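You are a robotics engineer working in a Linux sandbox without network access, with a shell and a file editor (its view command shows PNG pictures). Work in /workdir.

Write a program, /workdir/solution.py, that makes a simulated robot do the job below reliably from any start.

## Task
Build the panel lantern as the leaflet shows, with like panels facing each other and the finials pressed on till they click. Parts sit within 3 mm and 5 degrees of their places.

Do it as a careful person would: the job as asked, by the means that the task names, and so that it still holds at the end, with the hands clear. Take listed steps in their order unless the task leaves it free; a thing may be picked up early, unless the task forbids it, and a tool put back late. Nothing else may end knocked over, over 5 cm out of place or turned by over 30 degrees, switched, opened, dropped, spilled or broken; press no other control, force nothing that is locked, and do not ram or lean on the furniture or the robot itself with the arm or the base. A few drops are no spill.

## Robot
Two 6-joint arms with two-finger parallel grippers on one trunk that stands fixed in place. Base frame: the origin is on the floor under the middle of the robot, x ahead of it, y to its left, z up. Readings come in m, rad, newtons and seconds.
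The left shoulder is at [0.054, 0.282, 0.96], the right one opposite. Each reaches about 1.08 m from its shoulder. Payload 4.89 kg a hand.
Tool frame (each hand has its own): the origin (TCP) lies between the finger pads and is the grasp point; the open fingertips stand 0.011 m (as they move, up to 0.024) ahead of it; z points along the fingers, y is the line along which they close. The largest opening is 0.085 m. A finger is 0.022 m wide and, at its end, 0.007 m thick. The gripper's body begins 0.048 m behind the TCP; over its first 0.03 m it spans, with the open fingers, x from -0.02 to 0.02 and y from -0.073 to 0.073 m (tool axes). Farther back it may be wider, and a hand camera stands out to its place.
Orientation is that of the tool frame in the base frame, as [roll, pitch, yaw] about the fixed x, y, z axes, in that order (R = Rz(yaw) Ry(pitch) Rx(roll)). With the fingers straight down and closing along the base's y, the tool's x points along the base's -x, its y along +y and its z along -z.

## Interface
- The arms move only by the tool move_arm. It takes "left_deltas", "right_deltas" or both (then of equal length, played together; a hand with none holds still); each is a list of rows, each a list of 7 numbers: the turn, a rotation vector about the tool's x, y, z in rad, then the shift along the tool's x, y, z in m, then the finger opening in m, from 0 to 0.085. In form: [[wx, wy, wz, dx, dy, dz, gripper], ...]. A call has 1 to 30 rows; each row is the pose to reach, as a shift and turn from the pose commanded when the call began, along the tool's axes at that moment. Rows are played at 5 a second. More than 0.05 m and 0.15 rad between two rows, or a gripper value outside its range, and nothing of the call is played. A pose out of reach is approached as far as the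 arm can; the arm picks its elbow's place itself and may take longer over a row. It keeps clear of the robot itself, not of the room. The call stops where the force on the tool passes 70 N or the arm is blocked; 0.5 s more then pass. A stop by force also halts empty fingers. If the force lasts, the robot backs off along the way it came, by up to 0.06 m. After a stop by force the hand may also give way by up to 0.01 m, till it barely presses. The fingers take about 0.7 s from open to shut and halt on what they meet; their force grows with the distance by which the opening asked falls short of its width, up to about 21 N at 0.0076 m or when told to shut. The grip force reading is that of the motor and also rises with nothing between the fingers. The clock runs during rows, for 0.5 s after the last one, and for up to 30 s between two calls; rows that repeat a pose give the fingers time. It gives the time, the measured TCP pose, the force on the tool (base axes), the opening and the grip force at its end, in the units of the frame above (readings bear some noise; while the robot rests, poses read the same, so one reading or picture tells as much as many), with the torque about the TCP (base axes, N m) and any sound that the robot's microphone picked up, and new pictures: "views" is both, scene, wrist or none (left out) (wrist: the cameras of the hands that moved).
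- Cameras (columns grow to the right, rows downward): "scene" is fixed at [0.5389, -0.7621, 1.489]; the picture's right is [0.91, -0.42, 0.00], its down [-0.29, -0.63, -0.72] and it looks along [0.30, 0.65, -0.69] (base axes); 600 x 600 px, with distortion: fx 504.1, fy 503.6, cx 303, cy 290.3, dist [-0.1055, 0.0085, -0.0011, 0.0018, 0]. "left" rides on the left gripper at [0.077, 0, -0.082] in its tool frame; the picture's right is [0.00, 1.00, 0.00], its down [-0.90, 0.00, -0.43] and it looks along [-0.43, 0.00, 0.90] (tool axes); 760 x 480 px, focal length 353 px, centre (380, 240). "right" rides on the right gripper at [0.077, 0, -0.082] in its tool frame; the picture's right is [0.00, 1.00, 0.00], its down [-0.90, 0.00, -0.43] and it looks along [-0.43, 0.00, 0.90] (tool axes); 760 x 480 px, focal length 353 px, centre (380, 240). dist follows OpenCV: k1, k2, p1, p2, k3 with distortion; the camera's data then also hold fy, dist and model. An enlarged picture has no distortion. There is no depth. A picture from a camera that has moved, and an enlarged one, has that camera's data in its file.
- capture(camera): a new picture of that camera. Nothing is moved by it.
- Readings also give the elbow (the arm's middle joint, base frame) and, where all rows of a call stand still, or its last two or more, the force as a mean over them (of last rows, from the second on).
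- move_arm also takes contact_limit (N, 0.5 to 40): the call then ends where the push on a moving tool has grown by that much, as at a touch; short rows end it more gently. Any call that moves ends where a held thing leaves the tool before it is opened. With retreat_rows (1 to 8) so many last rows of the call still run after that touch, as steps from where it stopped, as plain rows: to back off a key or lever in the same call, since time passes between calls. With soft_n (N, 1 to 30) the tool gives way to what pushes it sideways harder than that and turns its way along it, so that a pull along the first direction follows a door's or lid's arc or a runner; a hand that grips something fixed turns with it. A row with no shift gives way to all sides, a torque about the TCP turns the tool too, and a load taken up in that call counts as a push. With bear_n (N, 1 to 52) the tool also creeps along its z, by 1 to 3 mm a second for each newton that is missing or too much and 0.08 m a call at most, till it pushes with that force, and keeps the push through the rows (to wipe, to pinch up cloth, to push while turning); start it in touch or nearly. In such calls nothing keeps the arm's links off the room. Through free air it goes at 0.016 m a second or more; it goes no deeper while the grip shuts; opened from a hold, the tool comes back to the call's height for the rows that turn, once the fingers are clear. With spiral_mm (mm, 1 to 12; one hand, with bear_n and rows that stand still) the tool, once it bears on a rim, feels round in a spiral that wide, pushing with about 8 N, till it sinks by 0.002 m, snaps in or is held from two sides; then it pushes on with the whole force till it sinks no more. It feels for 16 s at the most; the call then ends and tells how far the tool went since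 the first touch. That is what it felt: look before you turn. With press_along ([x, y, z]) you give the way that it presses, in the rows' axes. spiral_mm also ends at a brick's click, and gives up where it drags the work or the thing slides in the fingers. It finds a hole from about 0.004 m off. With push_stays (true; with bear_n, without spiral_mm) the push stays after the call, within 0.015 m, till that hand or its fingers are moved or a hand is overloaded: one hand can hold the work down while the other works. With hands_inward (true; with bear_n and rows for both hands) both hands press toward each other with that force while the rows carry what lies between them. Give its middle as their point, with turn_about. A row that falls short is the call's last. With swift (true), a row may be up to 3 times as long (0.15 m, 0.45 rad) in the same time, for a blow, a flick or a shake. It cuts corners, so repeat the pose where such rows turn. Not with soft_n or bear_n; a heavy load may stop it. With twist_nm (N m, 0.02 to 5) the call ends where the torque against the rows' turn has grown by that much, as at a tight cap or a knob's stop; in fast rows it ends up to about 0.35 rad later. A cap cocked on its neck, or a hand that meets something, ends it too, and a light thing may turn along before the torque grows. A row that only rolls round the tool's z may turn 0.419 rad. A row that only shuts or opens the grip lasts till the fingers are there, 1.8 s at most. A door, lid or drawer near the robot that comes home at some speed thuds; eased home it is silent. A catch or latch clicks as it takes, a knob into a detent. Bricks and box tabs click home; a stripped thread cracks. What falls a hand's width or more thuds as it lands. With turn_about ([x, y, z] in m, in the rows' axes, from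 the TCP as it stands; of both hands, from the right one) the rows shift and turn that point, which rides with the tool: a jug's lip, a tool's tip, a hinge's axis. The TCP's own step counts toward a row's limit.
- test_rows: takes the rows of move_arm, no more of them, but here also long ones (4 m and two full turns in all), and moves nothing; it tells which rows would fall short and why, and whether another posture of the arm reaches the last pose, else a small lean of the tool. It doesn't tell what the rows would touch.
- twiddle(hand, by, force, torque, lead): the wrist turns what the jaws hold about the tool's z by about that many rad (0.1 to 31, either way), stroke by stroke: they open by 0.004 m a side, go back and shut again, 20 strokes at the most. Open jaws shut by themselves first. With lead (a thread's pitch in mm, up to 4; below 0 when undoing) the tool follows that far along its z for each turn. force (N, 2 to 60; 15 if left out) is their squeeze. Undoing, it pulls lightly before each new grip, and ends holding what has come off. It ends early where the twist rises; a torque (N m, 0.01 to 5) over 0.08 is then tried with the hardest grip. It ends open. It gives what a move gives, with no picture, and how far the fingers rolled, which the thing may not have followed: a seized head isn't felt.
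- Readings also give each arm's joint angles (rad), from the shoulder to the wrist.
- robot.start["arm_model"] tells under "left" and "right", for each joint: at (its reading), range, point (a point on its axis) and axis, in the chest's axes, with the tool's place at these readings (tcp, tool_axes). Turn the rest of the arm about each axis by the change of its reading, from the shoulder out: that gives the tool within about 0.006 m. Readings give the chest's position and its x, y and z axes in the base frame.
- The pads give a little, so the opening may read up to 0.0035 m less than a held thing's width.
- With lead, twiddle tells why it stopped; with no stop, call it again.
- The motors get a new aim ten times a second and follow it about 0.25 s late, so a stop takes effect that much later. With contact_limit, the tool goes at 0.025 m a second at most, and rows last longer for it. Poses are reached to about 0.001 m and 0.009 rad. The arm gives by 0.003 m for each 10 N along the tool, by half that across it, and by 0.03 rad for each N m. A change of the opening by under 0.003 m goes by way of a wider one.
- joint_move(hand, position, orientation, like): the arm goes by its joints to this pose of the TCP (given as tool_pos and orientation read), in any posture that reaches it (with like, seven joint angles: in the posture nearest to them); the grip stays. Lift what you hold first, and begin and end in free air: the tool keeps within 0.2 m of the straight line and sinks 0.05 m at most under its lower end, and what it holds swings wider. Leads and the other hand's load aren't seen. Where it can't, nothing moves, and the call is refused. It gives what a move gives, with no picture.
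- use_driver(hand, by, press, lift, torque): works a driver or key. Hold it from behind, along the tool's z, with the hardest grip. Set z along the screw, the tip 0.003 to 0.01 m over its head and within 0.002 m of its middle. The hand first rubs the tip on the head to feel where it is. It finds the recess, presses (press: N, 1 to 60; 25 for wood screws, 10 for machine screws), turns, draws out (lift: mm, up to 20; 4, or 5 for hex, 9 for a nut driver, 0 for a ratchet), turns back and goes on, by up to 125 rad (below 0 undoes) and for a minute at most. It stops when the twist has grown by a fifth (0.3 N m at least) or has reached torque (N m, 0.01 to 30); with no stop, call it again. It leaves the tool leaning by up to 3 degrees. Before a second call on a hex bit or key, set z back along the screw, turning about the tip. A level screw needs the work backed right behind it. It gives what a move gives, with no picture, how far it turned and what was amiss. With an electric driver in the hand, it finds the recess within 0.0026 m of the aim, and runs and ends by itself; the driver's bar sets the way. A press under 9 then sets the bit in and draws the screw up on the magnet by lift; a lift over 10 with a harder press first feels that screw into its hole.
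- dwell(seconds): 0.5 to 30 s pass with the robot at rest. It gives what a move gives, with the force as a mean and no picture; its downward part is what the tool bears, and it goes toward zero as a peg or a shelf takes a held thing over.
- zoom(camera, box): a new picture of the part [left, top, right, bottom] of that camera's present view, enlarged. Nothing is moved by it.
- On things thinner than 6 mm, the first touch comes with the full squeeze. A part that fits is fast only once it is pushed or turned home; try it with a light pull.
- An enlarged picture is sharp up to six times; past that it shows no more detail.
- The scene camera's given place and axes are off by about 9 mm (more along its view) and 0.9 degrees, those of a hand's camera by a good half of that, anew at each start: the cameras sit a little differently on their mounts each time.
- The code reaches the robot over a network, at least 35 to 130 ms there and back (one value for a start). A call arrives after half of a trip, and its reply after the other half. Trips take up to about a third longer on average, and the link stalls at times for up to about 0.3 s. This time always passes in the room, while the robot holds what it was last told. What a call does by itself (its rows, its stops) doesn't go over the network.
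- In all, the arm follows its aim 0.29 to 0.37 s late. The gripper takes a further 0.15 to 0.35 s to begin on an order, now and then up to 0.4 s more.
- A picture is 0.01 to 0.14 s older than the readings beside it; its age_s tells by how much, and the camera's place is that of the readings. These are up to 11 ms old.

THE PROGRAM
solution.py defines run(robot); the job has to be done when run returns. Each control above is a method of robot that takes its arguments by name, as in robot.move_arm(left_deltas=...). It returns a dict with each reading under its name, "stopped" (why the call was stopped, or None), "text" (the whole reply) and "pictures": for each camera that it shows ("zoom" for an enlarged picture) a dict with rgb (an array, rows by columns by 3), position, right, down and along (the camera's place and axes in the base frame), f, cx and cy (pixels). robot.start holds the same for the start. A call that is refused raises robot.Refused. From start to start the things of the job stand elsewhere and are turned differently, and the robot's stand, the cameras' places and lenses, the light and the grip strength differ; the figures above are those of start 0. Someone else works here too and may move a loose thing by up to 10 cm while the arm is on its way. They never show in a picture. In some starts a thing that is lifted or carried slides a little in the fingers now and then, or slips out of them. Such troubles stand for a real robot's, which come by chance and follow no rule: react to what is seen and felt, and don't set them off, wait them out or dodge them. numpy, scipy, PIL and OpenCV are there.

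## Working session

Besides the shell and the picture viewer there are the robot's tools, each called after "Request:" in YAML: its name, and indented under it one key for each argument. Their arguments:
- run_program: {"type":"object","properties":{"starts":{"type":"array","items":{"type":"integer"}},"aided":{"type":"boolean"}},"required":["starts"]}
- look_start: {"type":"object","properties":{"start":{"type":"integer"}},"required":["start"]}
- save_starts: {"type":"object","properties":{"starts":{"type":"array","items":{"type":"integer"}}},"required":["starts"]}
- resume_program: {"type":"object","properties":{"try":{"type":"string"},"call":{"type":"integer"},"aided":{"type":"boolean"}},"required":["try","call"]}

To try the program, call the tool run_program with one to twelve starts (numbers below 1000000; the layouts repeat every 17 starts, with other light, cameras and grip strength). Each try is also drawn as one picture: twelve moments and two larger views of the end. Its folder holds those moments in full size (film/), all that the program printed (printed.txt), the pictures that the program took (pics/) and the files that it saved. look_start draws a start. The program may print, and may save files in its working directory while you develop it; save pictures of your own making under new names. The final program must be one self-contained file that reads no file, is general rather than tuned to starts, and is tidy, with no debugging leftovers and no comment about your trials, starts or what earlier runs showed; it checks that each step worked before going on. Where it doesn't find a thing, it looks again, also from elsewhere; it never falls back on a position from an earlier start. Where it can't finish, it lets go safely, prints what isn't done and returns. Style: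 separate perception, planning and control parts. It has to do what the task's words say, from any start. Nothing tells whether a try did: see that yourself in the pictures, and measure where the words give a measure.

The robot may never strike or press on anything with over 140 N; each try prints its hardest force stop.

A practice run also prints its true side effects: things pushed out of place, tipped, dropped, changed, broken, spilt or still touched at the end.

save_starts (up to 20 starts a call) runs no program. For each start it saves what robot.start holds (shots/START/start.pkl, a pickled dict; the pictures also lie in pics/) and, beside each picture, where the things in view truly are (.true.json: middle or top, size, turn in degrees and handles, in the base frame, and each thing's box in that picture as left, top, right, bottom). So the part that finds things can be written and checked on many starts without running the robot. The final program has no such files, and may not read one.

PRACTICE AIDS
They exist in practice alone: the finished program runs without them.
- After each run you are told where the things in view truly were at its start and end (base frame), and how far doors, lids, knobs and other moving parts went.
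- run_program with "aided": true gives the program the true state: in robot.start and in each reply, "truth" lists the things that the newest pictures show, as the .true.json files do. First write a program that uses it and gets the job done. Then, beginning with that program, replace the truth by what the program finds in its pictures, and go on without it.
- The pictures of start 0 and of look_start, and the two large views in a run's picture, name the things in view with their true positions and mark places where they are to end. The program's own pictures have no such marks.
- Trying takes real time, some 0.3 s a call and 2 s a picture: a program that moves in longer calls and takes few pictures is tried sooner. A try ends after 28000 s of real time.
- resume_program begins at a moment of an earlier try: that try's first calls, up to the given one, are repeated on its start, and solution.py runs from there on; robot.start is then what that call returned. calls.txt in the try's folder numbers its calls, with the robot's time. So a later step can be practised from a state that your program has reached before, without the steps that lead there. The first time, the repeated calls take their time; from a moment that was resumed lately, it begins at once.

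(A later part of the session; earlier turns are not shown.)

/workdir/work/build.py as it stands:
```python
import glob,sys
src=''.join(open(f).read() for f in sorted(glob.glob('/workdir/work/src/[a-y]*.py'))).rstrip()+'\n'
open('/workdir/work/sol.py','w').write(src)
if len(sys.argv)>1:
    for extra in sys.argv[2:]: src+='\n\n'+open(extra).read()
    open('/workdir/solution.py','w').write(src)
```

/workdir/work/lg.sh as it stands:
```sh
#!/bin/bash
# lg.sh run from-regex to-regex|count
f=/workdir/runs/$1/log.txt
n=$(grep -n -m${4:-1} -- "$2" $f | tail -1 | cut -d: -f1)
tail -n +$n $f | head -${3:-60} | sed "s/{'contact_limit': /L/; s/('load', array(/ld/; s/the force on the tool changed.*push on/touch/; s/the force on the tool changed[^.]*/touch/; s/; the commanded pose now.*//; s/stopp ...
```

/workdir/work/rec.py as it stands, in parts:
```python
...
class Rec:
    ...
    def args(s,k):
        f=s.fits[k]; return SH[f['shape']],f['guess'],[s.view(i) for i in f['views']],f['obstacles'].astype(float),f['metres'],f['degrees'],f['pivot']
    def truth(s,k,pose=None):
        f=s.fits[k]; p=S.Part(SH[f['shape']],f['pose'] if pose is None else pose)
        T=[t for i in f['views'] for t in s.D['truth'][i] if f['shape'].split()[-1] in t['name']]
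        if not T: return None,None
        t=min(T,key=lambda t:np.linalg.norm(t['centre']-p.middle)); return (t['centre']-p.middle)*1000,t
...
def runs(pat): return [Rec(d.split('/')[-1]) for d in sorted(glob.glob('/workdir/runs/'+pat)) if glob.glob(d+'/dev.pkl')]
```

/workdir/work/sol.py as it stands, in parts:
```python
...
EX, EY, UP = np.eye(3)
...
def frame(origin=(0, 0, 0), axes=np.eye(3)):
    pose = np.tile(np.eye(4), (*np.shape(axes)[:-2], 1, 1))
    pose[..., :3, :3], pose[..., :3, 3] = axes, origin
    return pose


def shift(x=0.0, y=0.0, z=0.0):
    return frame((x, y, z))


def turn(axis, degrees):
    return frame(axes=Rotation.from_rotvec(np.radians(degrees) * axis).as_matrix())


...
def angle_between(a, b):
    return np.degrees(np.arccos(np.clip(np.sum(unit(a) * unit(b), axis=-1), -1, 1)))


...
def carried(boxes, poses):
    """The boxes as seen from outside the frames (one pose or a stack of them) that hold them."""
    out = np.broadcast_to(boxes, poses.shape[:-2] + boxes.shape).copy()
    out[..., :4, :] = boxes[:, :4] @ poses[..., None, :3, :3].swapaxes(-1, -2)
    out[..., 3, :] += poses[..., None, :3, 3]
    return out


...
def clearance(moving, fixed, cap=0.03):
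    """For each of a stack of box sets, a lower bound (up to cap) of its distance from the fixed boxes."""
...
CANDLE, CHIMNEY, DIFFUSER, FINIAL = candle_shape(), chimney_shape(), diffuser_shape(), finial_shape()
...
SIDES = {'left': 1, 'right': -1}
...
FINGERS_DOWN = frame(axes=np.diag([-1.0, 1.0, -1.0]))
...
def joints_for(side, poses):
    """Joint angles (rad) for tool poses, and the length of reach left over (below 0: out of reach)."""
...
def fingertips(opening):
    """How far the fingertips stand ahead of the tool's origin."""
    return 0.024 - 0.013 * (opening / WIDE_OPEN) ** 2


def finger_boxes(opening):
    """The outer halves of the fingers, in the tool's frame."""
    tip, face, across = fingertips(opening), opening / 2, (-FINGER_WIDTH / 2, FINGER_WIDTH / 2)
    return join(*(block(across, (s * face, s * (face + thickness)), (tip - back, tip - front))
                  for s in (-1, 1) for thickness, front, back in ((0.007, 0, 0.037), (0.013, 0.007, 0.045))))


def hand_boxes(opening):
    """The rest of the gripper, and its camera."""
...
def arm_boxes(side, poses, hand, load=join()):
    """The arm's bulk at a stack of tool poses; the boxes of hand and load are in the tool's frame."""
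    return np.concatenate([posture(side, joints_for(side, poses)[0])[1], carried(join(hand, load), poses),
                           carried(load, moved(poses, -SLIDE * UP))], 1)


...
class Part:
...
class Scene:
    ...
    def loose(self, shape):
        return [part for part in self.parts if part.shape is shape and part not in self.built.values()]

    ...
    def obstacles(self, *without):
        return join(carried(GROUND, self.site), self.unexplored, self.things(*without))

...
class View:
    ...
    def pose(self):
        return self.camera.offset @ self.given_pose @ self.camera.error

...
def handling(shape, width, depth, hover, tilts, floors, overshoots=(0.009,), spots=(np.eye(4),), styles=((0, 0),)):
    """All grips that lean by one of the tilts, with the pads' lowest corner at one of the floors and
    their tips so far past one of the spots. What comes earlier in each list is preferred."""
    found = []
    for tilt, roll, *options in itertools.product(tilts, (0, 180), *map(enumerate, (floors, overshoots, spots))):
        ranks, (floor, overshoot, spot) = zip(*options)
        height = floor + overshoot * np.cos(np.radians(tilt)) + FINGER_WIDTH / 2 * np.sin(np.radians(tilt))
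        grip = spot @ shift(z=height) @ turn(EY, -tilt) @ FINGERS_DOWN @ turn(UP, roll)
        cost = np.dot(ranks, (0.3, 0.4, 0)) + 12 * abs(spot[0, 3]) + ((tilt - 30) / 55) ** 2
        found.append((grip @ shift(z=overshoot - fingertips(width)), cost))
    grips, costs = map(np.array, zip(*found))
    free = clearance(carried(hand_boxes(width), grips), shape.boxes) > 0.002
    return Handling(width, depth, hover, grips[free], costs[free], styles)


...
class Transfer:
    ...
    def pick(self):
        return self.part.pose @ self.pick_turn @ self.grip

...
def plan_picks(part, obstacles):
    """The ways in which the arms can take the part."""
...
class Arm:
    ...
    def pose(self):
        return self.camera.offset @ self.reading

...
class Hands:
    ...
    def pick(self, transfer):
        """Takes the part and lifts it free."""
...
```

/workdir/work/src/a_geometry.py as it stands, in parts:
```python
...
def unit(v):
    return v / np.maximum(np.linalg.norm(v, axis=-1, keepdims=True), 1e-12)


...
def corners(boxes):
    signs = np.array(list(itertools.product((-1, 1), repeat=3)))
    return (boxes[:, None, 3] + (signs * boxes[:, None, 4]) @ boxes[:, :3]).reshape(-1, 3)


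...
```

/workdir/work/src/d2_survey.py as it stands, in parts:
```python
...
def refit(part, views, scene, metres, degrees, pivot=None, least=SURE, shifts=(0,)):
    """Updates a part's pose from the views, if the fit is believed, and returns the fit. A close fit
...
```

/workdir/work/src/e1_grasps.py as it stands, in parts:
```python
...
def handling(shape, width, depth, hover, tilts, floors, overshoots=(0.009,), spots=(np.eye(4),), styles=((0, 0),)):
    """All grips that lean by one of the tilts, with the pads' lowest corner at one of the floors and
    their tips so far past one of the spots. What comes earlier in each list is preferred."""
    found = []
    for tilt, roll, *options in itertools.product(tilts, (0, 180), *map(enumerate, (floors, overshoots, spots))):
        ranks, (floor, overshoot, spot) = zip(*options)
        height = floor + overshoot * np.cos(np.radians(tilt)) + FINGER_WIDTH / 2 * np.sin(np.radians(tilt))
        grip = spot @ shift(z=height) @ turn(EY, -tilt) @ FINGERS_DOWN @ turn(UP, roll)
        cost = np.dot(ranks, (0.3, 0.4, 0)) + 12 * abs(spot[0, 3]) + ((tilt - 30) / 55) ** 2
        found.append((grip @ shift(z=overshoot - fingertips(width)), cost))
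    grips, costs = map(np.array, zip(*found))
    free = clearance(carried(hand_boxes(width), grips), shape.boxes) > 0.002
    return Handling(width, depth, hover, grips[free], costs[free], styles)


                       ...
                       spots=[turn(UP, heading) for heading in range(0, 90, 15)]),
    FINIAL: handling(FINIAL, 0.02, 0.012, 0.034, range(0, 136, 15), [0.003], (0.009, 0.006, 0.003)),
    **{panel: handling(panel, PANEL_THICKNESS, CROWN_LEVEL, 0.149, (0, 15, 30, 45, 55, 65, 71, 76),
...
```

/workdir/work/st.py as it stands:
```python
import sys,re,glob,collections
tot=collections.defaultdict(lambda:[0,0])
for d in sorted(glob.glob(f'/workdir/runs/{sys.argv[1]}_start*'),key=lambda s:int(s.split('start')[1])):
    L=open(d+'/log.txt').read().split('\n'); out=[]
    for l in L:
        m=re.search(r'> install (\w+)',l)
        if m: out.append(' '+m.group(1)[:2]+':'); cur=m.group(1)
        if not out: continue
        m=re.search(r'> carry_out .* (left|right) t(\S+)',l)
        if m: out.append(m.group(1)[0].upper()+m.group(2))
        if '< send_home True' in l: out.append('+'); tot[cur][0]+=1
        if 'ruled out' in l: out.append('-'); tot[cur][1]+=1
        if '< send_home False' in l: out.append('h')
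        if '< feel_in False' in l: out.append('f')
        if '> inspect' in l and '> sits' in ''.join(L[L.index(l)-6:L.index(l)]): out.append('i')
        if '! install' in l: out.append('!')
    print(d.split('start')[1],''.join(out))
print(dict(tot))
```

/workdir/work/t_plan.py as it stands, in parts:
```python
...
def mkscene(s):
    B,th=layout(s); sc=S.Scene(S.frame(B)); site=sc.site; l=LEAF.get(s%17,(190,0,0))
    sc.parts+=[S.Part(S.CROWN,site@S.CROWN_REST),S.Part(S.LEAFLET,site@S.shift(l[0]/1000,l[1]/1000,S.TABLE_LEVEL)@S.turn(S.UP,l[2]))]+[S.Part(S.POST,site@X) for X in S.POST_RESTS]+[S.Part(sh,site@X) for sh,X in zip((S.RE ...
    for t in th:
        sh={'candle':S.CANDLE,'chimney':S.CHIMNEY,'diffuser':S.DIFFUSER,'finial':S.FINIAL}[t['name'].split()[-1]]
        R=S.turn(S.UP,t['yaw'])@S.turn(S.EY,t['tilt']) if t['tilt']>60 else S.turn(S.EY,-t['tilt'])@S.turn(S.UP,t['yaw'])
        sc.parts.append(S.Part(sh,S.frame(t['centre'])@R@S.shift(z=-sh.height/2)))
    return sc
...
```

```bash
cd /workdir/work; sed -i 's/free = clearance(carried(hand_boxes(width), grips), shape.boxes) > 0.002/free = clearance(carried(hand_boxes(width + 0.004), grips), shape.boxes) > 0.002/' src/e1_grasps.py; python3 build.py; cat > t_8.py <<'EOF'
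from t_plan import *
from sol import *
for s in (8,1,7,14):
  sc=mkscene(s)
  for part in sc.loose(FINIAL):
    rel=(part.middle-sc.site[:3,3])*1000
    if rel[0]<70: continue
    ob=sc.obstacles(part); P=plan_picks(part,ob)
    print(s,sc.site[:3,3],rel,angle_between(part.pose[:3,2],UP),[(x.side,round(x.cost,2),round(angle_between(x.pick[:3,2],-UP))) for x in sorted(P,key=lambda x:x.cost)[:3]])
    if s!=8: continue
    print([(p.shape.name,((p.middle-sc.site[:3,3])*1000).round()) for p in sc.parts if np.linalg.norm(p.middle-part.middle)<0.25])
    for side in SIDES:
      res=[]
      for h in range(-90,91,5):
        for tilt in range(0,80,3):
          for roll in (0,180):
            for floor,ov in ((0.003,0.009),(0.003,0.003),(0.008,0.003)):
              height=floor+ov*np.cos(np.radians(tilt))+0.011*np.sin(np.radians(tilt))
              g=frame(part.pose[:3,3])@turn(UP,h)@shift(z=height)@turn(EY,-tilt)@FINGERS_DOWN@turn(UP,roll)@shift(z=ov-fingertips(0.02))
              sl=joints_for(side,g)[1]
              if sl>0: res.append((h,tilt,roll,floor,ov,sl,g))
      if not res: continue
      G=np.array([r[-1] for r in res]); cf=clearance(carried(finger_boxes(0.03),G),ob); ch=clearance(arm_boxes(side,G,hand_boxes(0.03)),ob)
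      sc_=np.minimum(np.minimum(cf+0.002,ch),[r[5] for r in res])
      for k in np.argsort(-sc_)[:8]: print(side,res[k][:5],'slack %.1f fing %.1f hand %.1f'%(res[k][5]*1000,cf[k]*1000,ch[k]*1000))
EOF
python3 t_8.py
```

```text
8 [0.869 0.1   0.778] [107. -57. -26.] 0.0 []
[('base', array([0., 0., 4.])), ('crown', array([  -5., -200.,   -9.])), ('leaflet', array([191., -85.,  95.])), ('finial', array([107., -57., -26.])), ('finial', array([-127.,  -85.,  -14.]))]
left (0, 18, 0, 0.003, 0.009) slack 4.4 fing 1.2 hand 4.2
left (0, 18, 180, 0.003, 0.009) slack 4.4 fing 1.2 hand 4.2
left (0, 24, 0, 0.008, 0.003) slack 26.2 fing 1.1 hand 4.2
left (0, 24, 180, 0.008, 0.003) slack 6.1 fing 1.1 hand 4.2
left (0, 21, 0, 0.008, 0.003) slack 16.5 fing 1.0 hand 5.4
left (0, 21, 180, 0.008, 0.003) slack 6.6 fing 1.0 hand 5.4
left (0, 18, 0, 0.008, 0.003) slack 6.1 fing 1.0 hand 6.5
left (0, 18, 180, 0.008, 0.003) slack 6.1 fing 1.0 hand 6.5
right (0, 30, 180, 0.008, 0.003) slack 3.5 fing 1.2 hand 1.5
right (0, 30, 0, 0.008, 0.003) slack 3.5 fing 1.2 hand 1.5
right (5, 30, 180, 0.008, 0.003) slack 2.4 fing -0.4 hand 0.5
right (5, 30, 0, 0.008, 0.003) slack 8.1 fing -0.4 hand 0.5
right (10, 30, 0, 0.008, 0.003) slack 11.9 fing -1.9 hand 0.5
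right (-5, 33, 180, 0.008, 0.003) slack 4.9 fing -0.3 hand -0.0
right (-5, 33, 0, 0.008, 0.003) slack 4.9 fing -0.3 hand -0.0
right (0, 33, 180, 0.008, 0.003) slack 10.8 fing 1.3 hand -0.0
1 [0.869 0.    0.778] [ 150. -271.  -28.] 89.00000000000001 [('right', np.float64(4.01), 16), ('right', np.float64(4.06), 16), ('right', np.float64(4.08), 16)]
7 [0.869 0.    0.778] [ 138. -107.  -26.] 0.0 [('right', np.float64(0.81), 30), ('right', np.float64(1.0), 30), ('right', np.float64(1.18), 30)]
14 [0.869 0.05  0.778] [ 119. -224.  -26.] 0.0 [('right', np.float64(0.98), 30), ('right', np.float64(1.06), 15), ('right', np.float64(1.41), 30)]
```

View /workdir/runs/019_start8/film.png

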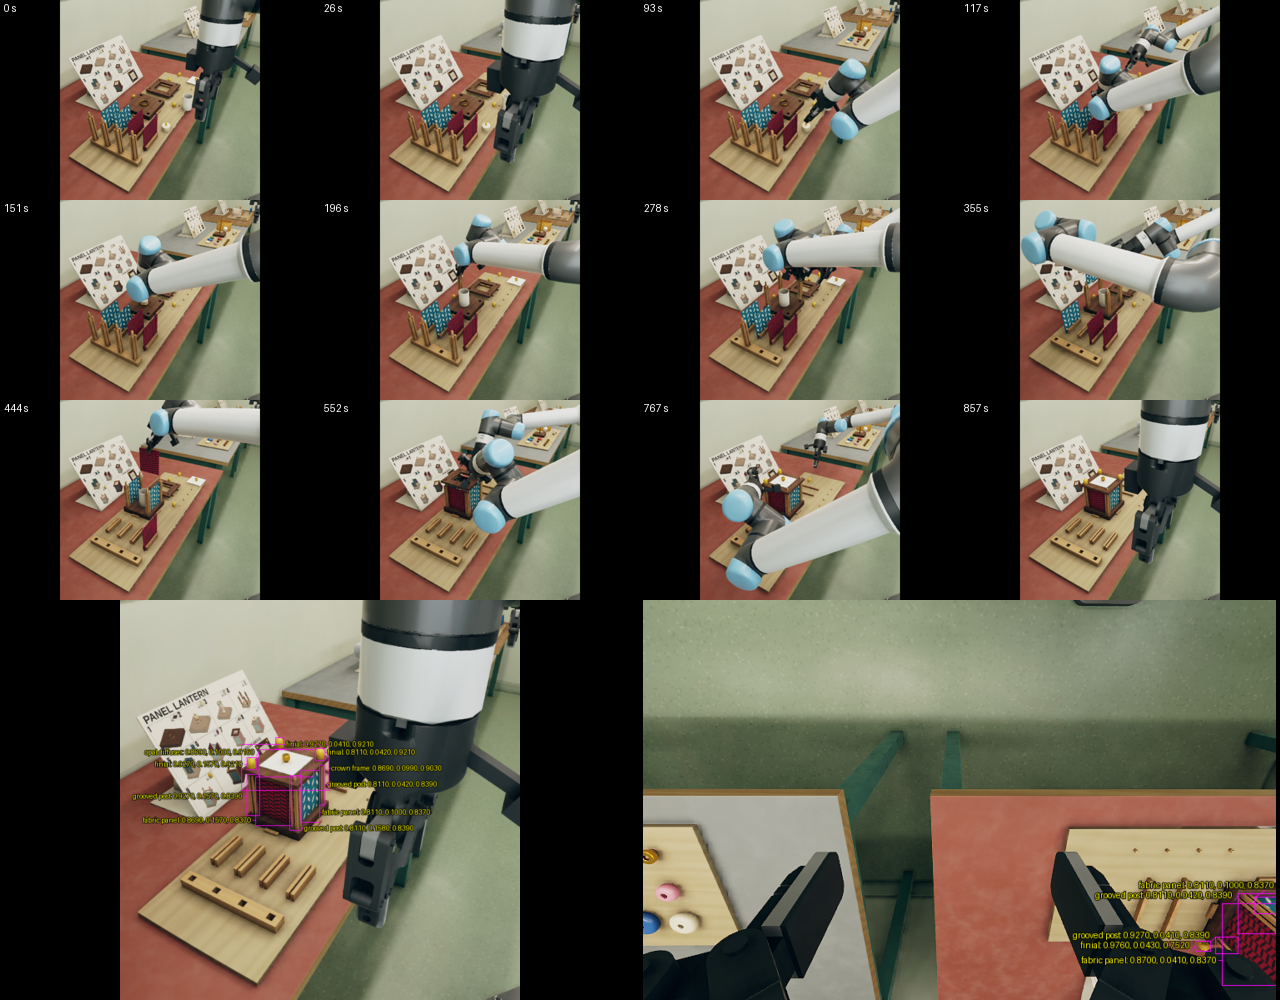

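```bash
cd /workdir/work; python3 - <<'EOF'
p='src/e1_grasps.py'; s=open(p).read()
s=s.replace("""    found = []
    for tilt, roll""","""    found, breadth = [], np.ptp(corners(shape.boxes)[:, 0])
    for tilt, roll""")
s=s.replace("12 * abs(spot[0, 3])","1.3 * abs(spot[0, 3]) / breadth")
s=s.replace("""0.034, range(0, 136, 15), [0.003], (0.009, 0.006, 0.003)),""","""0.034, (22, *range(0, 136, 15)), [0.003], (0.009, 0.006, 0.003),
                     [shift(), shift(0.005)]),""")
open(p,'w').write(s)
EOF
python3 build.py; python3 t_8.py | grep -v "^left\|^right"; python3 t_plan.py 0 1; cat > t_sl2.py <<'EOF'
import sys,time
from rec import *
class Sc:
    def __init__(s,o): s.o=o
    def things(s,p): return s.o
R=runs(sys.argv[1]+'_*'); out=[]
for r in R:
    last=None
    for k,f in enumerate(r.fits):
        if f['who']=='confirm': last='pick'
        if f['who']=='measure' and f['pivot'] is not None and f['shape']!='base' and last=='pick':
            last=None
            sh,g,views,ob,m,d,piv=r.args(k); t0=time.process_time()
            y=piv[:3,1]; down=S.unit(-S.UP+y*y[2]); p=S.Part(sh,g)
            F=S.refit(p,views,Sc(ob),(0.0013,0.0005,0.0013),(0.7,1.5,1),piv,0.35,[l*down for l in (0.002,0.01,0.018,0.026)])
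            e=r.truth(k,p.pose)[0]
            if e is None: continue
            out.append((sh.name,e))
            if np.linalg.norm(e-[0,0,1.3])>2.5 or np.linalg.norm((p.pose-g)[:3,3])>0.004: print(r.name,k,sh.name,'%.2f/%d'%(F.score,F.count),(p.pose-g)[:3,3]*1000,e,'%.1fs'%(time.process_time()-t0))
for n in sorted({o[0] for o in out}):
    a=np.array([o[1] for o in out if o[0]==n]); print(n,len(a),a.mean(0),a.std(0).round(2))
EOF
python3 t_sl2.py 019
```

```text
8 [0.869 0.1   0.778] [107. -57. -26.] 0.0 [('left', np.float64(3.22), 22), ('left', np.float64(3.74), 22)]
[('base', array([0., 0., 4.])), ('crown', array([  -5., -200.,   -9.])), ('leaflet', array([191., -85.,  95.])), ('finial', array([107., -57., -26.])), ('finial', array([-127.,  -85.,  -14.]))]
1 [0.869 0.    0.778] [ 150. -271.  -28.] 89.00000000000001 [('right', np.float64(4.01), 16), ('right', np.float64(4.06), 16), ('right', np.float64(4.08), 16)]
7 [0.869 0.    0.778] [ 138. -107.  -26.] 0.0 [('right', np.float64(0.81), 30), ('right', np.float64(1.0), 30), ('right', np.float64(1.18), 30)]
14 [0.869 0.05  0.778] [ 119. -224.  -26.] 0.0 [('right', np.float64(0.54), 22), ('right', np.float64(0.86), 22), ('right', np.float64(0.98), 30)]
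0: ca0 r30 0.8|ch0 r45^ 0.6|po0 l55 1.1|po1 l40 0.5|po2 l25 0.4|po3 l25 0.4|bl0 l76^ 9.4 (0.032, 2.5)/-5|bl1 l45 4.4/-6|re2 r30 1.2/-8|re3 l30 1.1/-8|cr0 r30 0.5|di0 r30 0.4|fi0 r45 1.1|fi1 r45^ 1.6|fi2 r22 0.7|fi3 r22 0.7|17s
1: ca0 r30 0.7|ch0 r30 0.4|po0 l40 0.5|po1 l25 0.4|po2 l25 0.4|po3 l25 0.4|bl0 l65^ 4.8 (0.012, 0)/-2|bl1 l30 1.3/-8|re2 r15 0.9/9|re3 l15 0.8/9|cr0 r30 0.4|di0 r30 0.4|fi0 r30 0.9|fi1 l30 0.8|fi2 r22 0.7|fin 3 NOPLAN(right)|18s
019_start1 196 red panel 0.73/224 [ 3.7 -0.6 -6.8] [-0.5 -0.4  0.7] 1.2s
019_start10 193 blue panel 0.72/208 [-1.4 -0.5  0.3] [0.6 2.6 0.5] 1.3s
019_start12 146 post 0.70/289 [  0.6   0.7 -12.2] [ 1.   0.8 -0.3] 1.3s
019_start13 217 blue panel 0.23/213 [0. 0. 0.] [-1.  15.   0.5] 1.4s
019_start16 121 post 0.76/289 [ -0.2  -0.4 -11.6] [-0.8 -0.1  0.9] 1.5s
019_start16 130 post 0.74/253 [ -0.   -1.8 -10.8] [-0.3 -0.2  0.5] 1.4s
019_start16 137 post 0.76/257 [-1.2 -1.2 -6.7] [-0.9  0.2  0.7] 1.6s
019_start16 177 red panel 0.70/209 [-4.   0.9  2.3] [-1.1 -0.3  1.2] 1.3s
019_start2 167 red panel 0.66/244 [-1.1  0.9 -7.7] [-0.5 -0.6  1.2] 1.6s
019_start2 228 finial 0.36/57 [0.6 1.  0.9] [-2.6 -0.5  2.5] 0.8s
019_start6 104 post 0.79/227 [ 5.  -0.   0.4] [-0.6 -0.   0.5] 1.5s
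019_start6 196 finial 0.34/54 [0. 0. 0.] [-6.1  0.7  3.4] 0.8s
019_start6 241 finial 0.36/54 [-0.   0.5  0.8] [-2.3 -1.5  1.7] 0.8s
019_start7 124 post 0.77/220 [-5.3 -0.1  1. ] [-0.3  1.   0.6] 1.6s
019_start7 149 blue panel 0.69/148 [-2.1  0.4  1.1] [2.5 2.1 0.4] 1.1s
019_start7 164 blue panel 0.74/196 [ -0.9   2.7 -13.9] [0.4 0.1 1.3] 1.6s
blue panel 22 [0.2 0.8 1. ] [0.7 3.3 0.4]
candle 12 [ 0.  -0.   0.2] [0.5 0.6 0.5]
chimney 12 [-0.1  0.1  1.2] [0.4 0.6 0.5]
crown 9 [0.2 0.  1.4] [0.5 0.6 0.3]
diffuser 9 [0.2 0.  2.3] [0.5 0.3 0.4]
finial 38 [-0.5  0.1  1.2] [1.2 0.6 0.7]
post 49 [0.1 0.1 0.9] [0.6 0.6 0.6]
red panel 18 [-0.3 -0.   1.1] [0.7 0.5 0.3]
```

```bash
cd /workdir/work; python3 build.py x dev.py; python3 -m pyflakes sol.py 2>/dev/null
```

```text
(no output)
```

Request:
run_program:
  starts: [0,8,12,13]
  aided: true

```text
start 0: the program ran to its end; ended at 1058 s after 445 calls; force stops 0; side effects: none; picture: runs/020_start0/film.png
truly, at the start (base frame, m): battery candle middle [0.705, 0.177, 0.767], turned 114.0 degrees; opal chimney middle [0.707, -0.474, 0.765], turned 162.0 degrees; grooved post middle [0.769, 0.3, 0.835], turned -90.0 degrees; grooved post middle [0.834, 0.3, 0.835], turned -90.0 degrees; grooved post middle [0.899, 0.3, 0.835], turned -90.0 degrees; grooved post middle [0.964, 0.3, 0.835], turned -90.0 degrees; fabric panel middle [0.9, 0.19, 0.811], turned -90.0 degrees; fabric panel middle [0.768, 0.19, 0.812], turned -90.0 degrees; fabric panel middle [0.965, 0.19, 0.811], turned -90.0 degrees; fabric panel middle [0.835, 0.19, 0.811], turned -90.0 degrees; crown frame middle [0.914, -0.2, 0.769], turned -90.0 degrees; opal diffuser middle [0.895, -0.451, 0.76], turned 117.0 degrees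; finial middle [0.728, -0.346, 0.764], turned -95.0 degrees; finial middle [0.766, -0.036, 0.764], turned 123.0 degrees; finial middle [0.841, -0.338, 0.764], turned 104.0 degrees; finial middle [0.91, -0.319, 0.764], turned -122.0 degrees
truly, at the end (base frame, m): battery candle middle [0.919, -0.001, 0.799], turned 132.0 degrees; grooved post middle [0.861, -0.058, 0.839], turned -90.0 degrees; grooved post middle [0.977, -0.058, 0.839], turned 0.0 degrees; grooved post middle [0.977, 0.058, 0.839], turned 0.0 degrees; grooved post middle [0.861, 0.058, 0.839], turned -89.0 degrees; fabric panel middle [0.977, 0.0, 0.837], turned -90.0 degrees; fabric panel middle [0.92, -0.058, 0.837], turned -180.0 degrees; fabric panel middle [0.861, 0.0, 0.837], turned -90.0 degrees; fabric panel middle [0.919, 0.058, 0.837], turned 0.0 degrees; crown frame middle [0.919, -0.001, 0.903], turned -90.0 degrees; opal diffuser middle [0.918, 0.0, 0.916], turned -180.0 degrees; finial middle [0.977, 0.058, 0.921], turned -65.0 degrees; finial middle [0.977, -0.059, 0.921], turned 140.0 degrees; finial middle [0.861, 0.058, 0.921], turned 90.0 degrees; finial middle [0.861, -0.058, 0.921], turned -107.0 degrees
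Trying again: the left arm did not get where it was going.
The lantern is built.
t 1058 s, cpu 146 s, 137 views, 445 calls, 380 MB

start 8: the program ran to its end; ended at 653 s after 297 calls; force stops 0; side effects: none; picture: runs/020_start8/film.png
truly, at the start (base frame, m): battery candle middle [0.701, 0.187, 0.773], turned -128.0 degrees; opal chimney middle [0.679, -0.003, 0.789], turned 25.0 degrees; grooved post middle [0.719, 0.4, 0.835], turned -90.0 degrees; grooved post middle [0.784, 0.4, 0.835], turned -90.0 degrees; grooved post middle [0.849, 0.4, 0.835], turned -90.0 degrees; grooved post middle [0.914, 0.4, 0.835], turned -90.0 degrees; fabric panel middle [0.85, 0.29, 0.811], turned -90.0 degrees; fabric panel middle [0.718, 0.29, 0.811], turned -90.0 degrees; fabric panel middle [0.915, 0.29, 0.811], turned -90.0 degrees; fabric panel middle [0.785, 0.29, 0.811], turned -90.0 degrees; crown frame middle [0.864, -0.1, 0.769], turned -90.0 degrees; opal diffuser middle [0.727, -0.282, 0.765], turned -94.0 degrees; finial middle [0.976, 0.043, 0.752], turned -51.0 degrees; finial middle [0.742, 0.015, 0.764], turned 149.0 degrees; finial middle [0.877, -0.203, 0.764], turned 123.0 degrees; finial middle [0.854, -0.306, 0.764], turned 28.0 degrees
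truly, at the end (base frame, m): battery candle middle [0.869, 0.099, 0.799], turned -173.0 degrees; opal chimney middle [0.869, 0.1, 0.815], turned 41.0 degrees; grooved post middle [0.811, 0.042, 0.839], turned 180.0 degrees; grooved post middle [0.927, 0.041, 0.839], turned -90.0 degrees; grooved post middle [0.811, 0.158, 0.839], turned -90.0 degrees; grooved post middle [0.93, 0.355, 0.761], turned -84.0 degrees; fabric panel middle [0.883, 0.288, 0.821], turned -90.0 degrees; fabric panel middle [0.719, 0.29, 0.811], turned -90.0 degrees; fabric panel middle [0.916, 0.29, 0.811], turned -90.0 degrees; fabric panel middle [0.784, 0.29, 0.811], turned -90.0 degrees; crown frame middle [0.864, -0.1, 0.769], turned -90.0 degrees; opal diffuser middle [0.727, -0.282, 0.765], turned -94.0 degrees; finial middle [0.705, 0.1, 0.764], turned -94.0 degrees; finial middle [0.742, 0.015, 0.764], turned 149.0 degrees; finial middle [0.877, -0.203, 0.764], turned 123.0 degrees
Trying again: the right arm did not get where it was going.
Trying again: the hand met something on its way to the blue panel.
Trying again: no blue panel is to be found.
Trying again: no blue panel is to be found.
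Trying again: no blue panel is to be found.
Trying again: no blue panel is to be found.
Giving up: the blue panel could not be fitted.
Not done: blue panel, blue panel, red panel, red panel, crown, diffuser, finial, finial, finial, finial.
t 652 s, cpu 79 s, 73 views, 297 calls, 345 MB

start 12: the program ran to its end; ended at 1357 s after 566 calls; force stops 0; side effects: none; picture: runs/020_start12/film.png
truly, at the start (base frame, m): battery candle middle [0.638, 0.03, 0.761], turned 67.0 degrees; opal chimney middle [0.646, -0.436, 0.766], turned -52.0 degrees; grooved post middle [0.719, 0.3, 0.835], turned -90.0 degrees; grooved post middle [0.784, 0.3, 0.835], turned -90.0 degrees; grooved post middle [0.849, 0.3, 0.835], turned -90.0 degrees; grooved post middle [0.914, 0.3, 0.835], turned -90.0 degrees; fabric panel middle [0.85, 0.19, 0.811], turned -90.0 degrees; fabric panel middle [0.718, 0.19, 0.812], turned -90.0 degrees; fabric panel middle [0.915, 0.19, 0.811], turned -90.0 degrees; fabric panel middle [0.785, 0.19, 0.811], turned -90.0 degrees; crown frame middle [0.864, -0.2, 0.769], turned -90.0 degrees; opal diffuser middle [0.878, -0.406, 0.765], turned -146.0 degrees; finial middle [0.733, -0.142, 0.764], turned 25.0 degrees; finial middle [0.813, 0.13, 0.764], turned -7.0 degrees; finial middle [0.641, -0.07, 0.752], turned 167.0 degrees; finial middle [0.655, -0.292, 0.75], turned -92.0 degrees
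truly, at the end (base frame, m): battery candle middle [0.87, 0.0, 0.799], turned 53.0 degrees; grooved post middle [0.811, -0.059, 0.839], turned 180.0 degrees; grooved post middle [0.927, 0.057, 0.839], turned -90.0 degrees; grooved post middle [0.927, -0.058, 0.839], turned 0.0 degrees; grooved post middle [0.811, 0.057, 0.839], turned 180.0 degrees; fabric panel middle [0.812, -0.001, 0.837], turned -90.0 degrees; fabric panel middle [0.869, -0.058, 0.837], turned -180.0 degrees; fabric panel middle [0.927, -0.001, 0.837], turned -90.0 degrees; fabric panel middle [0.87, 0.057, 0.837], turned 0.0 degrees; crown frame middle [0.869, -0.001, 0.903], turned -90.0 degrees; opal diffuser middle [0.868, 0.0, 0.915], turned -90.0 degrees; finial middle [0.811, 0.057, 0.921], turned 68.0 degrees; finial middle [0.927, 0.057, 0.921], turned -111.0 degrees; finial middle [0.927, -0.058, 0.921], turned -58.0 degrees; finial middle [0.811, -0.059, 0.921], turned 154.0 degrees
Trying again: the red panel slipped out of the fingers.
Trying again: the diffuser slipped out of the fingers.
Trying again: the left arm did not get where it was going.
Trying again: the finial is not where it was.
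Trying again: the finial slipped out of the fingers.
The lantern is built.
t 1357 s, cpu 202 s, 169 views, 566 calls, 346 MB

start 13: the program ran to its end; ended at 496 s after 212 calls; force stops 0; side effects: none; picture: runs/020_start13/film.png
truly, at the start (base frame, m): battery candle middle [0.646, -0.052, 0.761], turned -105.0 degrees; opal chimney middle [0.688, -0.384, 0.789], turned 94.0 degrees; grooved post middle [0.719, 0.25, 0.835], turned -90.0 degrees; grooved post middle [0.784, 0.25, 0.835], turned -90.0 degrees; grooved post middle [0.849, 0.25, 0.835], turned -90.0 degrees; grooved post middle [0.914, 0.25, 0.835], turned -90.0 degrees; fabric panel middle [0.85, 0.14, 0.811], turned -90.0 degrees; fabric panel middle [0.718, 0.14, 0.811], turned -90.0 degrees; fabric panel middle [0.915, 0.14, 0.811], turned -90.0 degrees; fabric panel middle [0.785, 0.14, 0.811], turned -90.0 degrees; crown frame middle [0.864, -0.25, 0.769], turned -90.0 degrees; opal diffuser middle [0.867, -0.492, 0.761], turned -45.0 degrees; finial middle [0.809, 0.062, 0.764], turned 165.0 degrees; finial middle [0.7, -0.452, 0.764], turned 138.0 degrees; finial middle [0.727, -0.498, 0.752], turned -131.0 degrees; finial middle [0.763, -0.132, 0.764], turned -114.0 degrees
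truly, at the end (base frame, m): battery candle middle [0.868, -0.05, 0.799], turned -105.0 degrees; opal chimney middle [0.87, -0.05, 0.815], turned 127.0 degrees; grooved post middle [0.927, -0.109, 0.839], turned -90.0 degrees; grooved post middle [0.927, 0.008, 0.839], turned -89.0 degrees; grooved post middle [0.811, -0.109, 0.839], turned -90.0 degrees; grooved post middle [0.811, 0.007, 0.839], turned 180.0 degrees; fabric panel middle [0.927, -0.05, 0.837], turned -90.0 degrees; fabric panel middle [0.719, 0.14, 0.811], turned -90.0 degrees; fabric panel middle [0.977, 0.144, 0.759], turned -92.0 degrees; fabric panel middle [0.784, 0.14, 0.811], turned -90.0 degrees; crown frame middle [0.864, -0.25, 0.769], turned -90.0 degrees; opal diffuser middle [0.867, -0.492, 0.761], turned -45.0 degrees; finial middle [0.704, 0.009, 0.764], turned 120.0 degrees; finial middle [0.7, -0.452, 0.764], turned 138.0 degrees; finial middle [0.727, -0.498, 0.752], turned -131.0 degrees; finial middle [0.763, -0.132, 0.764], turned -114.0 degrees
Trying again: the blue panel slipped out of the fingers.
Trying again: no blue panel is to be found.
Trying again: no blue panel is to be found.
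Trying again: no blue panel is to be found.
Trying again: no blue panel is to be found.
Trying again: no blue panel is to be found.
Giving up: the blue panel could not be fitted.
Not done: blue panel, red panel, red panel, crown, diffuser, finial, finial, finial, finial.
t 496 s, cpu 67 s, 58 views, 212 calls, 371 MB
```

```bash
cd /workdir/work; python3 st.py 020; grep -n "^.\{6\} *! [a-z_]* " ../runs/020_*/log.txt | grep -v "install\|carry_out" | cut -c1-150; for s in 0 8 12; do echo == $s; grep -B3 -m1 "did not get where" ../runs/020_start$s/log.txt | cut -c1-400; done; echo; grep -B4 "left the tool" ../runs/020_*/log.txt | cut -d/ -f3- | sed "s/{'contact_limit': /L/; s/('load', array(/ld/;s/; the commanded pose now.*//;s/  */ /g" | cut -c1-210
```

```text
0  ca:L30+ ch:R30+ po:L55-+ po:L40+ po:L25+ po:L25+ bl:L71^h+ bl:L45+ re:R30+ re:L30+ cr:R30+ di:R30+ fi:R45+ fi:L45+ fi:! fi:R22+ fi:R30+
8  ca:L30+ ch:L30+ po:L25-+ po:L25+ po:L25+ po:L25+ bl:L45hff-------f-------ff-------f! bl:L45^! bl:! bl:! bl:! bl:!
12  ca:R30+ ch:R45+ po:L40+ po:L25+ po:L25+ po:L25--+ bl:L55----+ bl:L30+ re:R15--+ re:L15! re:L30+ cr:R30+ di:R30! di:R30+ fi:! fi:R30! fi:R30^-+ fi:L30+ fi:R60^+ fi:R22! fi:R75^+
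13  ca:R30+ ch:R30+ po:R40+ po:L40-+ po:L25+ po:L25---+ bl:R55+ bl:L30! bl:! bl:! bl:! bl:! bl:!
{'candle': [4, 0], 'chimney': [4, 0], 'post': [16, 8], 'blue': [5, 25], 'red': [4, 2], 'crown': [2, 0], 'diffuser': [2, 0], 'finial': [8, 1]}
../runs/020_start0/log.txt:933: 913.1   ! search Mishap('the left arm did not get where it was going')
../runs/020_start12/log.txt:637: 620.6    ! pick Mishap('the red panel slipped out of the fingers')
../runs/020_start12/log.txt:802: 769.9    ! insert Mishap('the diffuser slipped out of the fingers')
../runs/020_start12/log.txt:921: 927.8   ! search Mishap('the left arm did not get where it was going')
../runs/020_start12/log.txt:939: 959.5    ! pick Mishap('the finial is not where it was')
../runs/020_start12/log.txt:1180:1231.5    ! insert Mishap('the finial slipped out of the fingers')
../runs/020_start13/log.txt:497: 482.8    ! insert Mishap('the blue panel slipped out of the fingers')
../runs/020_start8/log.txt:491: 474.8    ! insert Mishap('the right arm did not get where it was going')
../runs/020_start8/log.txt:630: 600.3     ! insert Mishap('the blue panel does not go in')
../runs/020_start8/log.txt:658: 628.2    ! pick Mishap('the hand met something on its way to the blue panel')
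== 0
 909.2    #378 l 12 rows [ 39.  118.2 168.4] e [ 0.4  0.6 -0.5] 0.10 F [ 0.2 -0.9  0.1] w85.2 sl39   
 909.2    view 116 l f353 eye [ 13.7  39.7 241.6]
 913.1    #380 l 14 rows [-92.7 508.1 134.2] e [ 20.4 -37.1  -9.1] 6.84 F [-0.2 -0.8 -0.8] w85.2 sl70   stopped in row 14 (left hand): the arm was blocked (forearm on something outside); the commanded pose is now the measured one the left forearm leant on something, up to 38 N stops so far: 1
 913.1   ! search Mishap('the left arm did not get where it was going')
== 8
 472.6     < feel_in False
 473.6     #198 l 6 rows [ 50.9  24.8 268.6] e [13.2  0.4 -6.1] 0.19 F [ 1.8 -0.7 -0.2] w2.1 sl18  ('load', array([ 50.3,  -0.2, 142.6])) 
 474.8     #199 r 27 rows [-121.    76.5  226.6] e [-147.6  183.4    1. ] 105.12 F [-0.5  0.2 -0.6] w85.2 sl68   
 474.8    ! insert Mishap('the right arm did not get where it was going')
== 12
 923.8    #397 l 35 rows [ 38.6 117.4 169.6] e [ 0.  -0.2  0.8] 0.23 F [-0.5 -1.   0.1] w85.3 sl85   
 923.8    view 118 l f353 eye [ 10.7  35.7 248.5]
 927.8    #399 l 14 rows [-91.7 510.9 134. ] e [ 21.5 -34.2  -9.3] 6.62 F [0.1 1.  0. ] w85.3 sl114   stopped in row 14 (left hand): the arm was blocked (forearm on something outside); the commanded pose is now the measured one the left forearm leant on something, up to 48 N stops so far: 1
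 927.8   ! search Mishap('the left arm did not get where it was going')

020_start12/log.txt- 611.4 fit 306 red panel [72] 0.70/120 mid [-85. 190. 33.5] d0 [-0.5 -0.2 -0. ] dR [-0.1 -0. 0.1] tilt0.1 TRUE-fit [0.7 0.5 1.1] t0
020_start12/log.txt- 611.4 fit 307 red panel [72] 0.71/120 mid [-85. 189.9 33.4] d0 [-0.6 -0.3 -0.1] dR [-0.2 0. 0.1] tilt0.2 TRUE-fit [0.7 0.6 1.2] t0
020_start12/log.txt- 615.3 #260 l 14 rows [-83.5 195.7 83.8] e [1.6 1.7 0.8] 0.62 F [-1.3 0.7 0.4] w20.3 sl175 L4} 
020_start12/log.txt- 617.0 #261 l 1 rows [-84. 195.7 84. ] e [0.4 1. 0.7] 0.27 F [-1.2 0.4 0.6] w2.3 sl174 
020_start12/log.txt: 620.6 #262 l 12 rows [-84.4 193.4 130.9] e [ 0. -1.2 -0.4] 0.38 F [0.3 0.2 0.3] w0.2 sl162 L10} stopped in row 13 (left hand): the held thing left the tool; the commanded pose is now the me
--
020_start12/log.txt- 763.0 #323 r 14 rows [ 0.8 -405.6 10.8] e [-0.6 0.7 -0.1] 0.30 F [ 0.2 -0.7 -0.2] w35.5 sl230 L4} 
020_start12/log.txt- 764.7 #324 r 1 rows [ 0.8 -405.6 10.9] e [-0.3 0.4 0.1] 0.30 F [ 0.4 -0.1 0.5] w17.9 sl230 
020_start12/log.txt- 767.4 #325 r 9 rows [ 1.6 -405.4 44.5] e [0.4 0.7 0.7] 0.30 F [-0.2 -1.1 -0.7] w17.9 sl229 L10} ld[ 9.4, -405. , 6.7])) 
020_start12/log.txt- 767.4 > insert diffuser@[ 9. -405. 20.] t0 right t30 c0.4 (0, 0)
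020_start12/log.txt: 769.9 #326 r 17 rows [ 24.7 -220.5 151.4] e [ 28.7 -213.6 -41.3] 27.16 F [ 0.5 -0.9 -1.4] w0.0 sl158 stopped in row 8 (right hand): the held thing left the tool; the commanded pose is now t
--
020_start12/log.txt-1223.7 > insert finial@[-135. -143. 18.] t1 right t22 c0.7 (0, 0)
020_start12/log.txt-1223.7 > park left
020_start12/log.txt-1228.2 #518 l 18 rows [-390.2 519.5 343.2] e [-1.9 -0.9 -0.4] 0.09 F [ 0. -0.4 0.4] w85.6 sl238 stops so far: 1
020_start12/log.txt-1228.2 < park True
020_start12/log.txt:1231.5 #519 r 16 rows [-127.9 0.8 236.2] e [-66.8 -52.4 42.1] 1.06 F [ 0.4 0. -0.1] w0.0 sl166 stopped in row 12 (right hand): the held thing left the tool; the commanded pose is now the mea
--
020_start13/log.txt- 475.6 #205 l 14 rows [ 44.5 198.5 93.4] e [-0.6 1.2 0.2] 0.33 F [0.1 0.1 0.4] w19.8 sl51 L4} 
020_start13/log.txt- 477.4 #206 l 1 rows [ 44.6 198.6 93.5] e [-0.3 0.8 0.2] 0.32 F [-0.4 0.3 0.6] w2.3 sl51 
020_start13/log.txt- 480.7 #207 l 12 rows [ 44.9 198.5 140.7] e [ 0. 0.7 -0.6] 0.33 F [ 0.7 0.7 -0.6] w2.3 sl42 L10} ld[ 44.4, 189.7, 21.1])) 
020_start13/log.txt- 480.7 > insert blue panel@[ 45. 190. 81.] t0 left t30 c1.9 (0, 0)
020_start13/log.txt: 482.8 #208 l 10 rows [ 20.6 155.7 229.1] e [ 56.8 146.5 -39.3] 0.70 F [ 1.5 2.4 -2.1] w0.0 sl34 stopped in row 7 (left hand): the held thing left the tool; the commanded pose is now the mea
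```

```bash
cd /workdir/work; W=200 ./lg.sh 020_start0 "> install finial 2" 48; grep -n "^ *38[0-2]\|^ *379" ../runs/020_start0/calls.txt | cut -c1-600; head -c 600 ../runs/020_start0/calls.txt
```

```text
 833.5 > install finial 2
 833.5 > inspect finial@[-78. -338. -13.] t0
 841.4 #343 r 10 rows [-83.4 -364.2 95.4] e [-0.6 0.4 -0.4] 0.40 F [-1.2 0.2 0.3] w85.2 sl153 
 841.4 view 99 r f1192 eye [-102.8 -461.4 135. ]
 845.4 #345 r 13 rows [-101.5 -262.4 65.6] e [-0.4 0.5 0.1] 0.21 F [-0.2 0. 0.5] w85.2 sl131 
 845.4 view 100 r f1161 eye [-55.4 -251.8 160.5]
 845.4 > identify finial
 845.4 < identify Fit 0.48 [-77.5 -338.6 -25.5]
 845.4 < inspect False
 845.4 > search finial 2
 848.5 #347 r 4 rows [-87. -208.1 142.4] e [-0.5 -0. -0.6] 0.25 F [0.7 -0.2 0. ] w85.2 sl82 
 848.5 view 101 r f353 eye [-41. -197.6 237. ]
 852.3 #349 r 12 rows [-59.7 -441.1 159.8] e [0.4 -0.4 0.5] 0.31 F [-0.3 0.1 -0.3] w85.2 sl70 
 852.3 view 102 r f353 eye [-45. -538.6 199.5]
 854.5 #351 r 4 rows [-70.6 -360.8 95.6] e [-0.2 0.5 -0.1] 0.31 F [-0.7 0.4 -0.2] w85.2 sl105 
 854.5 view 103 r f1202 eye [-56.3 -458.6 135.3]
 858.2 #353 r 12 rows [-97.1 -259.6 65.8] e [0.9 0. 0.3] 0.33 F [0.1 -0.5 0.1] w85.2 sl124 
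 858.2 view 104 r f1160 eye [-50.6 -249.4 160.3]
 858.2 > find_parts finial 1
 858.2 > identify finial
 858.2 < identify Fit 0.48 [-78. -339.3 -25.2]
 861.3 #355 r 4 rows [-159.3 -289.2 143.5] e [-0.9 0.6 0.5] 0.25 F [-0.1 -0.4 -0.4] w85.2 sl181 
 861.3 view 105 r f353 eye [-113. -279. 238.]
 865.2 #357 r 13 rows [-167.6 -522.5 159.3] e [0.5 -0.1 -0.1] 0.22 F [0.1 -0.7 0.7] w85.2 sl189 
 865.2 view 106 r f353 eye [-187.6 -619.5 198.7]
 868.5 #359 r 9 rows [-132.1 -242. 171.6] e [-0.2 0.4 0.1] 0.29 F [-0.5 -0.5 -0.7] w85.2 sl145 
 868.5 view 107 r f353 eye [-117.8 -339.9 211.2]
 873.6 #361 r 19 rows [-200.1 -83.6 184.1] e [-0.5 -0.6 0.1] 0.30 F [0.3 -0.2 -0.3] w85.2 sl149 
 873.6 view 108 r f353 eye [-281.2 -40.5 239.6]
 877.2 #363 r 11 rows [21.3 -385.2 159.6] e [-0.9 -0.8 0.2] 0.14 F [1.4 0. -1.1] w85.2 sl105 
 877.2 view 109 r f353 eye [-72. -349.4 199.1]
 881.6 #365 r 16 rows [57.1 -495.1 161.6] e [0.1 0.2 -0.9] 0.08 F [0. -0.1 -0.3] w85.2 sl47 
 881.6 view 110 r f353 eye [35.8 -586.9 211.1]
 884.7 #367 r 9 rows [52. -188.8 169.2] e [0.8 0. 0.5] 0.16 F [0.3 0.5 0.4] w85.2 sl51 
 884.7 view 111 r f353 eye [55.9 -268.7 239.4]
 890.1 #369 r 21 rows [23.3 -156.6 162.6] e [-0. 0.3 0. ] 0.15 F [0.5 -0.8 0.3] w85.2 sl72 
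 890.1 view 112 r f353 eye [-65.8 -125.3 213.3]
 893.3 #371 l 8 rows [-162.4 202.2 188.7] e [-0.7 -0.2 0.6] 0.17 F [0.1 -0.1 -0.3] w37.6 sl159 
 895.0 #372 l 1 rows [-162.4 202.1 188.6] e [-0.4 -0.2 0.3] 0.14 F [-0.9 -0.5 0.2] w85.2 sl159 
 895.0 view 113 l f353 eye [-234.2 244.8 261.4]
 899.6 #374 l 16 rows [-168.2 37. 171.4] e [-0.1 -0.6 -0.1] 0.29 F [-0.2 0.2 1. ] w85.2 sl71 
 899.6 view 114 l f353 eye [-188.5 -62.9 214.1]
 905.6 #376 l 22 rows [67.9 259.3 143.5] e [0.2 -0.1 0.1] 0.27 F [0.1 0.6 -0.3] w85.2 sl40 
 905.6 view 115 l f353 eye [109. 286.9 242.1]
 909.2 #378 l 12 rows [39. 118.2 168.4] e [0.4 0.6 -0.5] 0.10 F [0.2 -0.9 0.1] w85.2 sl39 
 909.2 view 116 l f353 eye [13.7 39.7 241.6]
 913.1 #380 l 14 rows [-92.7 508.1 134.2] e [20.4 -37.1 -9.1] 6.84 F [-0.2 -0.8 -0.8] w85.2 sl70 row 14: the arm was blocked (forearm on something outside); the commanded pose is now the measured one 
 913.1 ! search Mishap('the left arm did not get where it was going')
379:379 909.2 s zoom
380:380 913.1 s move_arm
381:381 915.5 s move_arm
382:382 915.6 s zoom
1 1.8 s move_arm
2 1.9 s zoom
3 4.3 s move_arm
4 4.4 s zoom
5 8.2 s move_arm
6 11.4 s move_arm
7 11.4 s zoom
8 14.7 s move_arm
9 14.8 s zoom
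10 19.3 s move_arm
11 24.9 s move_arm
12 24.9 s zoom
13 28.2 s move_arm
14 28.2 s zoom
15 31.0 s move_arm
16 31.1 s zoom
17 54.9 s move_arm
18 54.9 s zoom
19 61.4 s move_arm
20 61.4 s zoom
21 64.7 s move_arm
22 71.6 s move_arm
23 72.5 s move_arm
24 72.6 s zoom
25 76.5 s move_arm
26 78.2 s move_arm
27 81.0 s move_arm
28 86.4 s move_arm
29 91.0 s move_arm
30 91.0 s zoom
31 91.2 s zoom
32 93.1 s move_arm
33 94.2 s move_arm
34 97.9 s move_arm
35 99.3 s move_a
```

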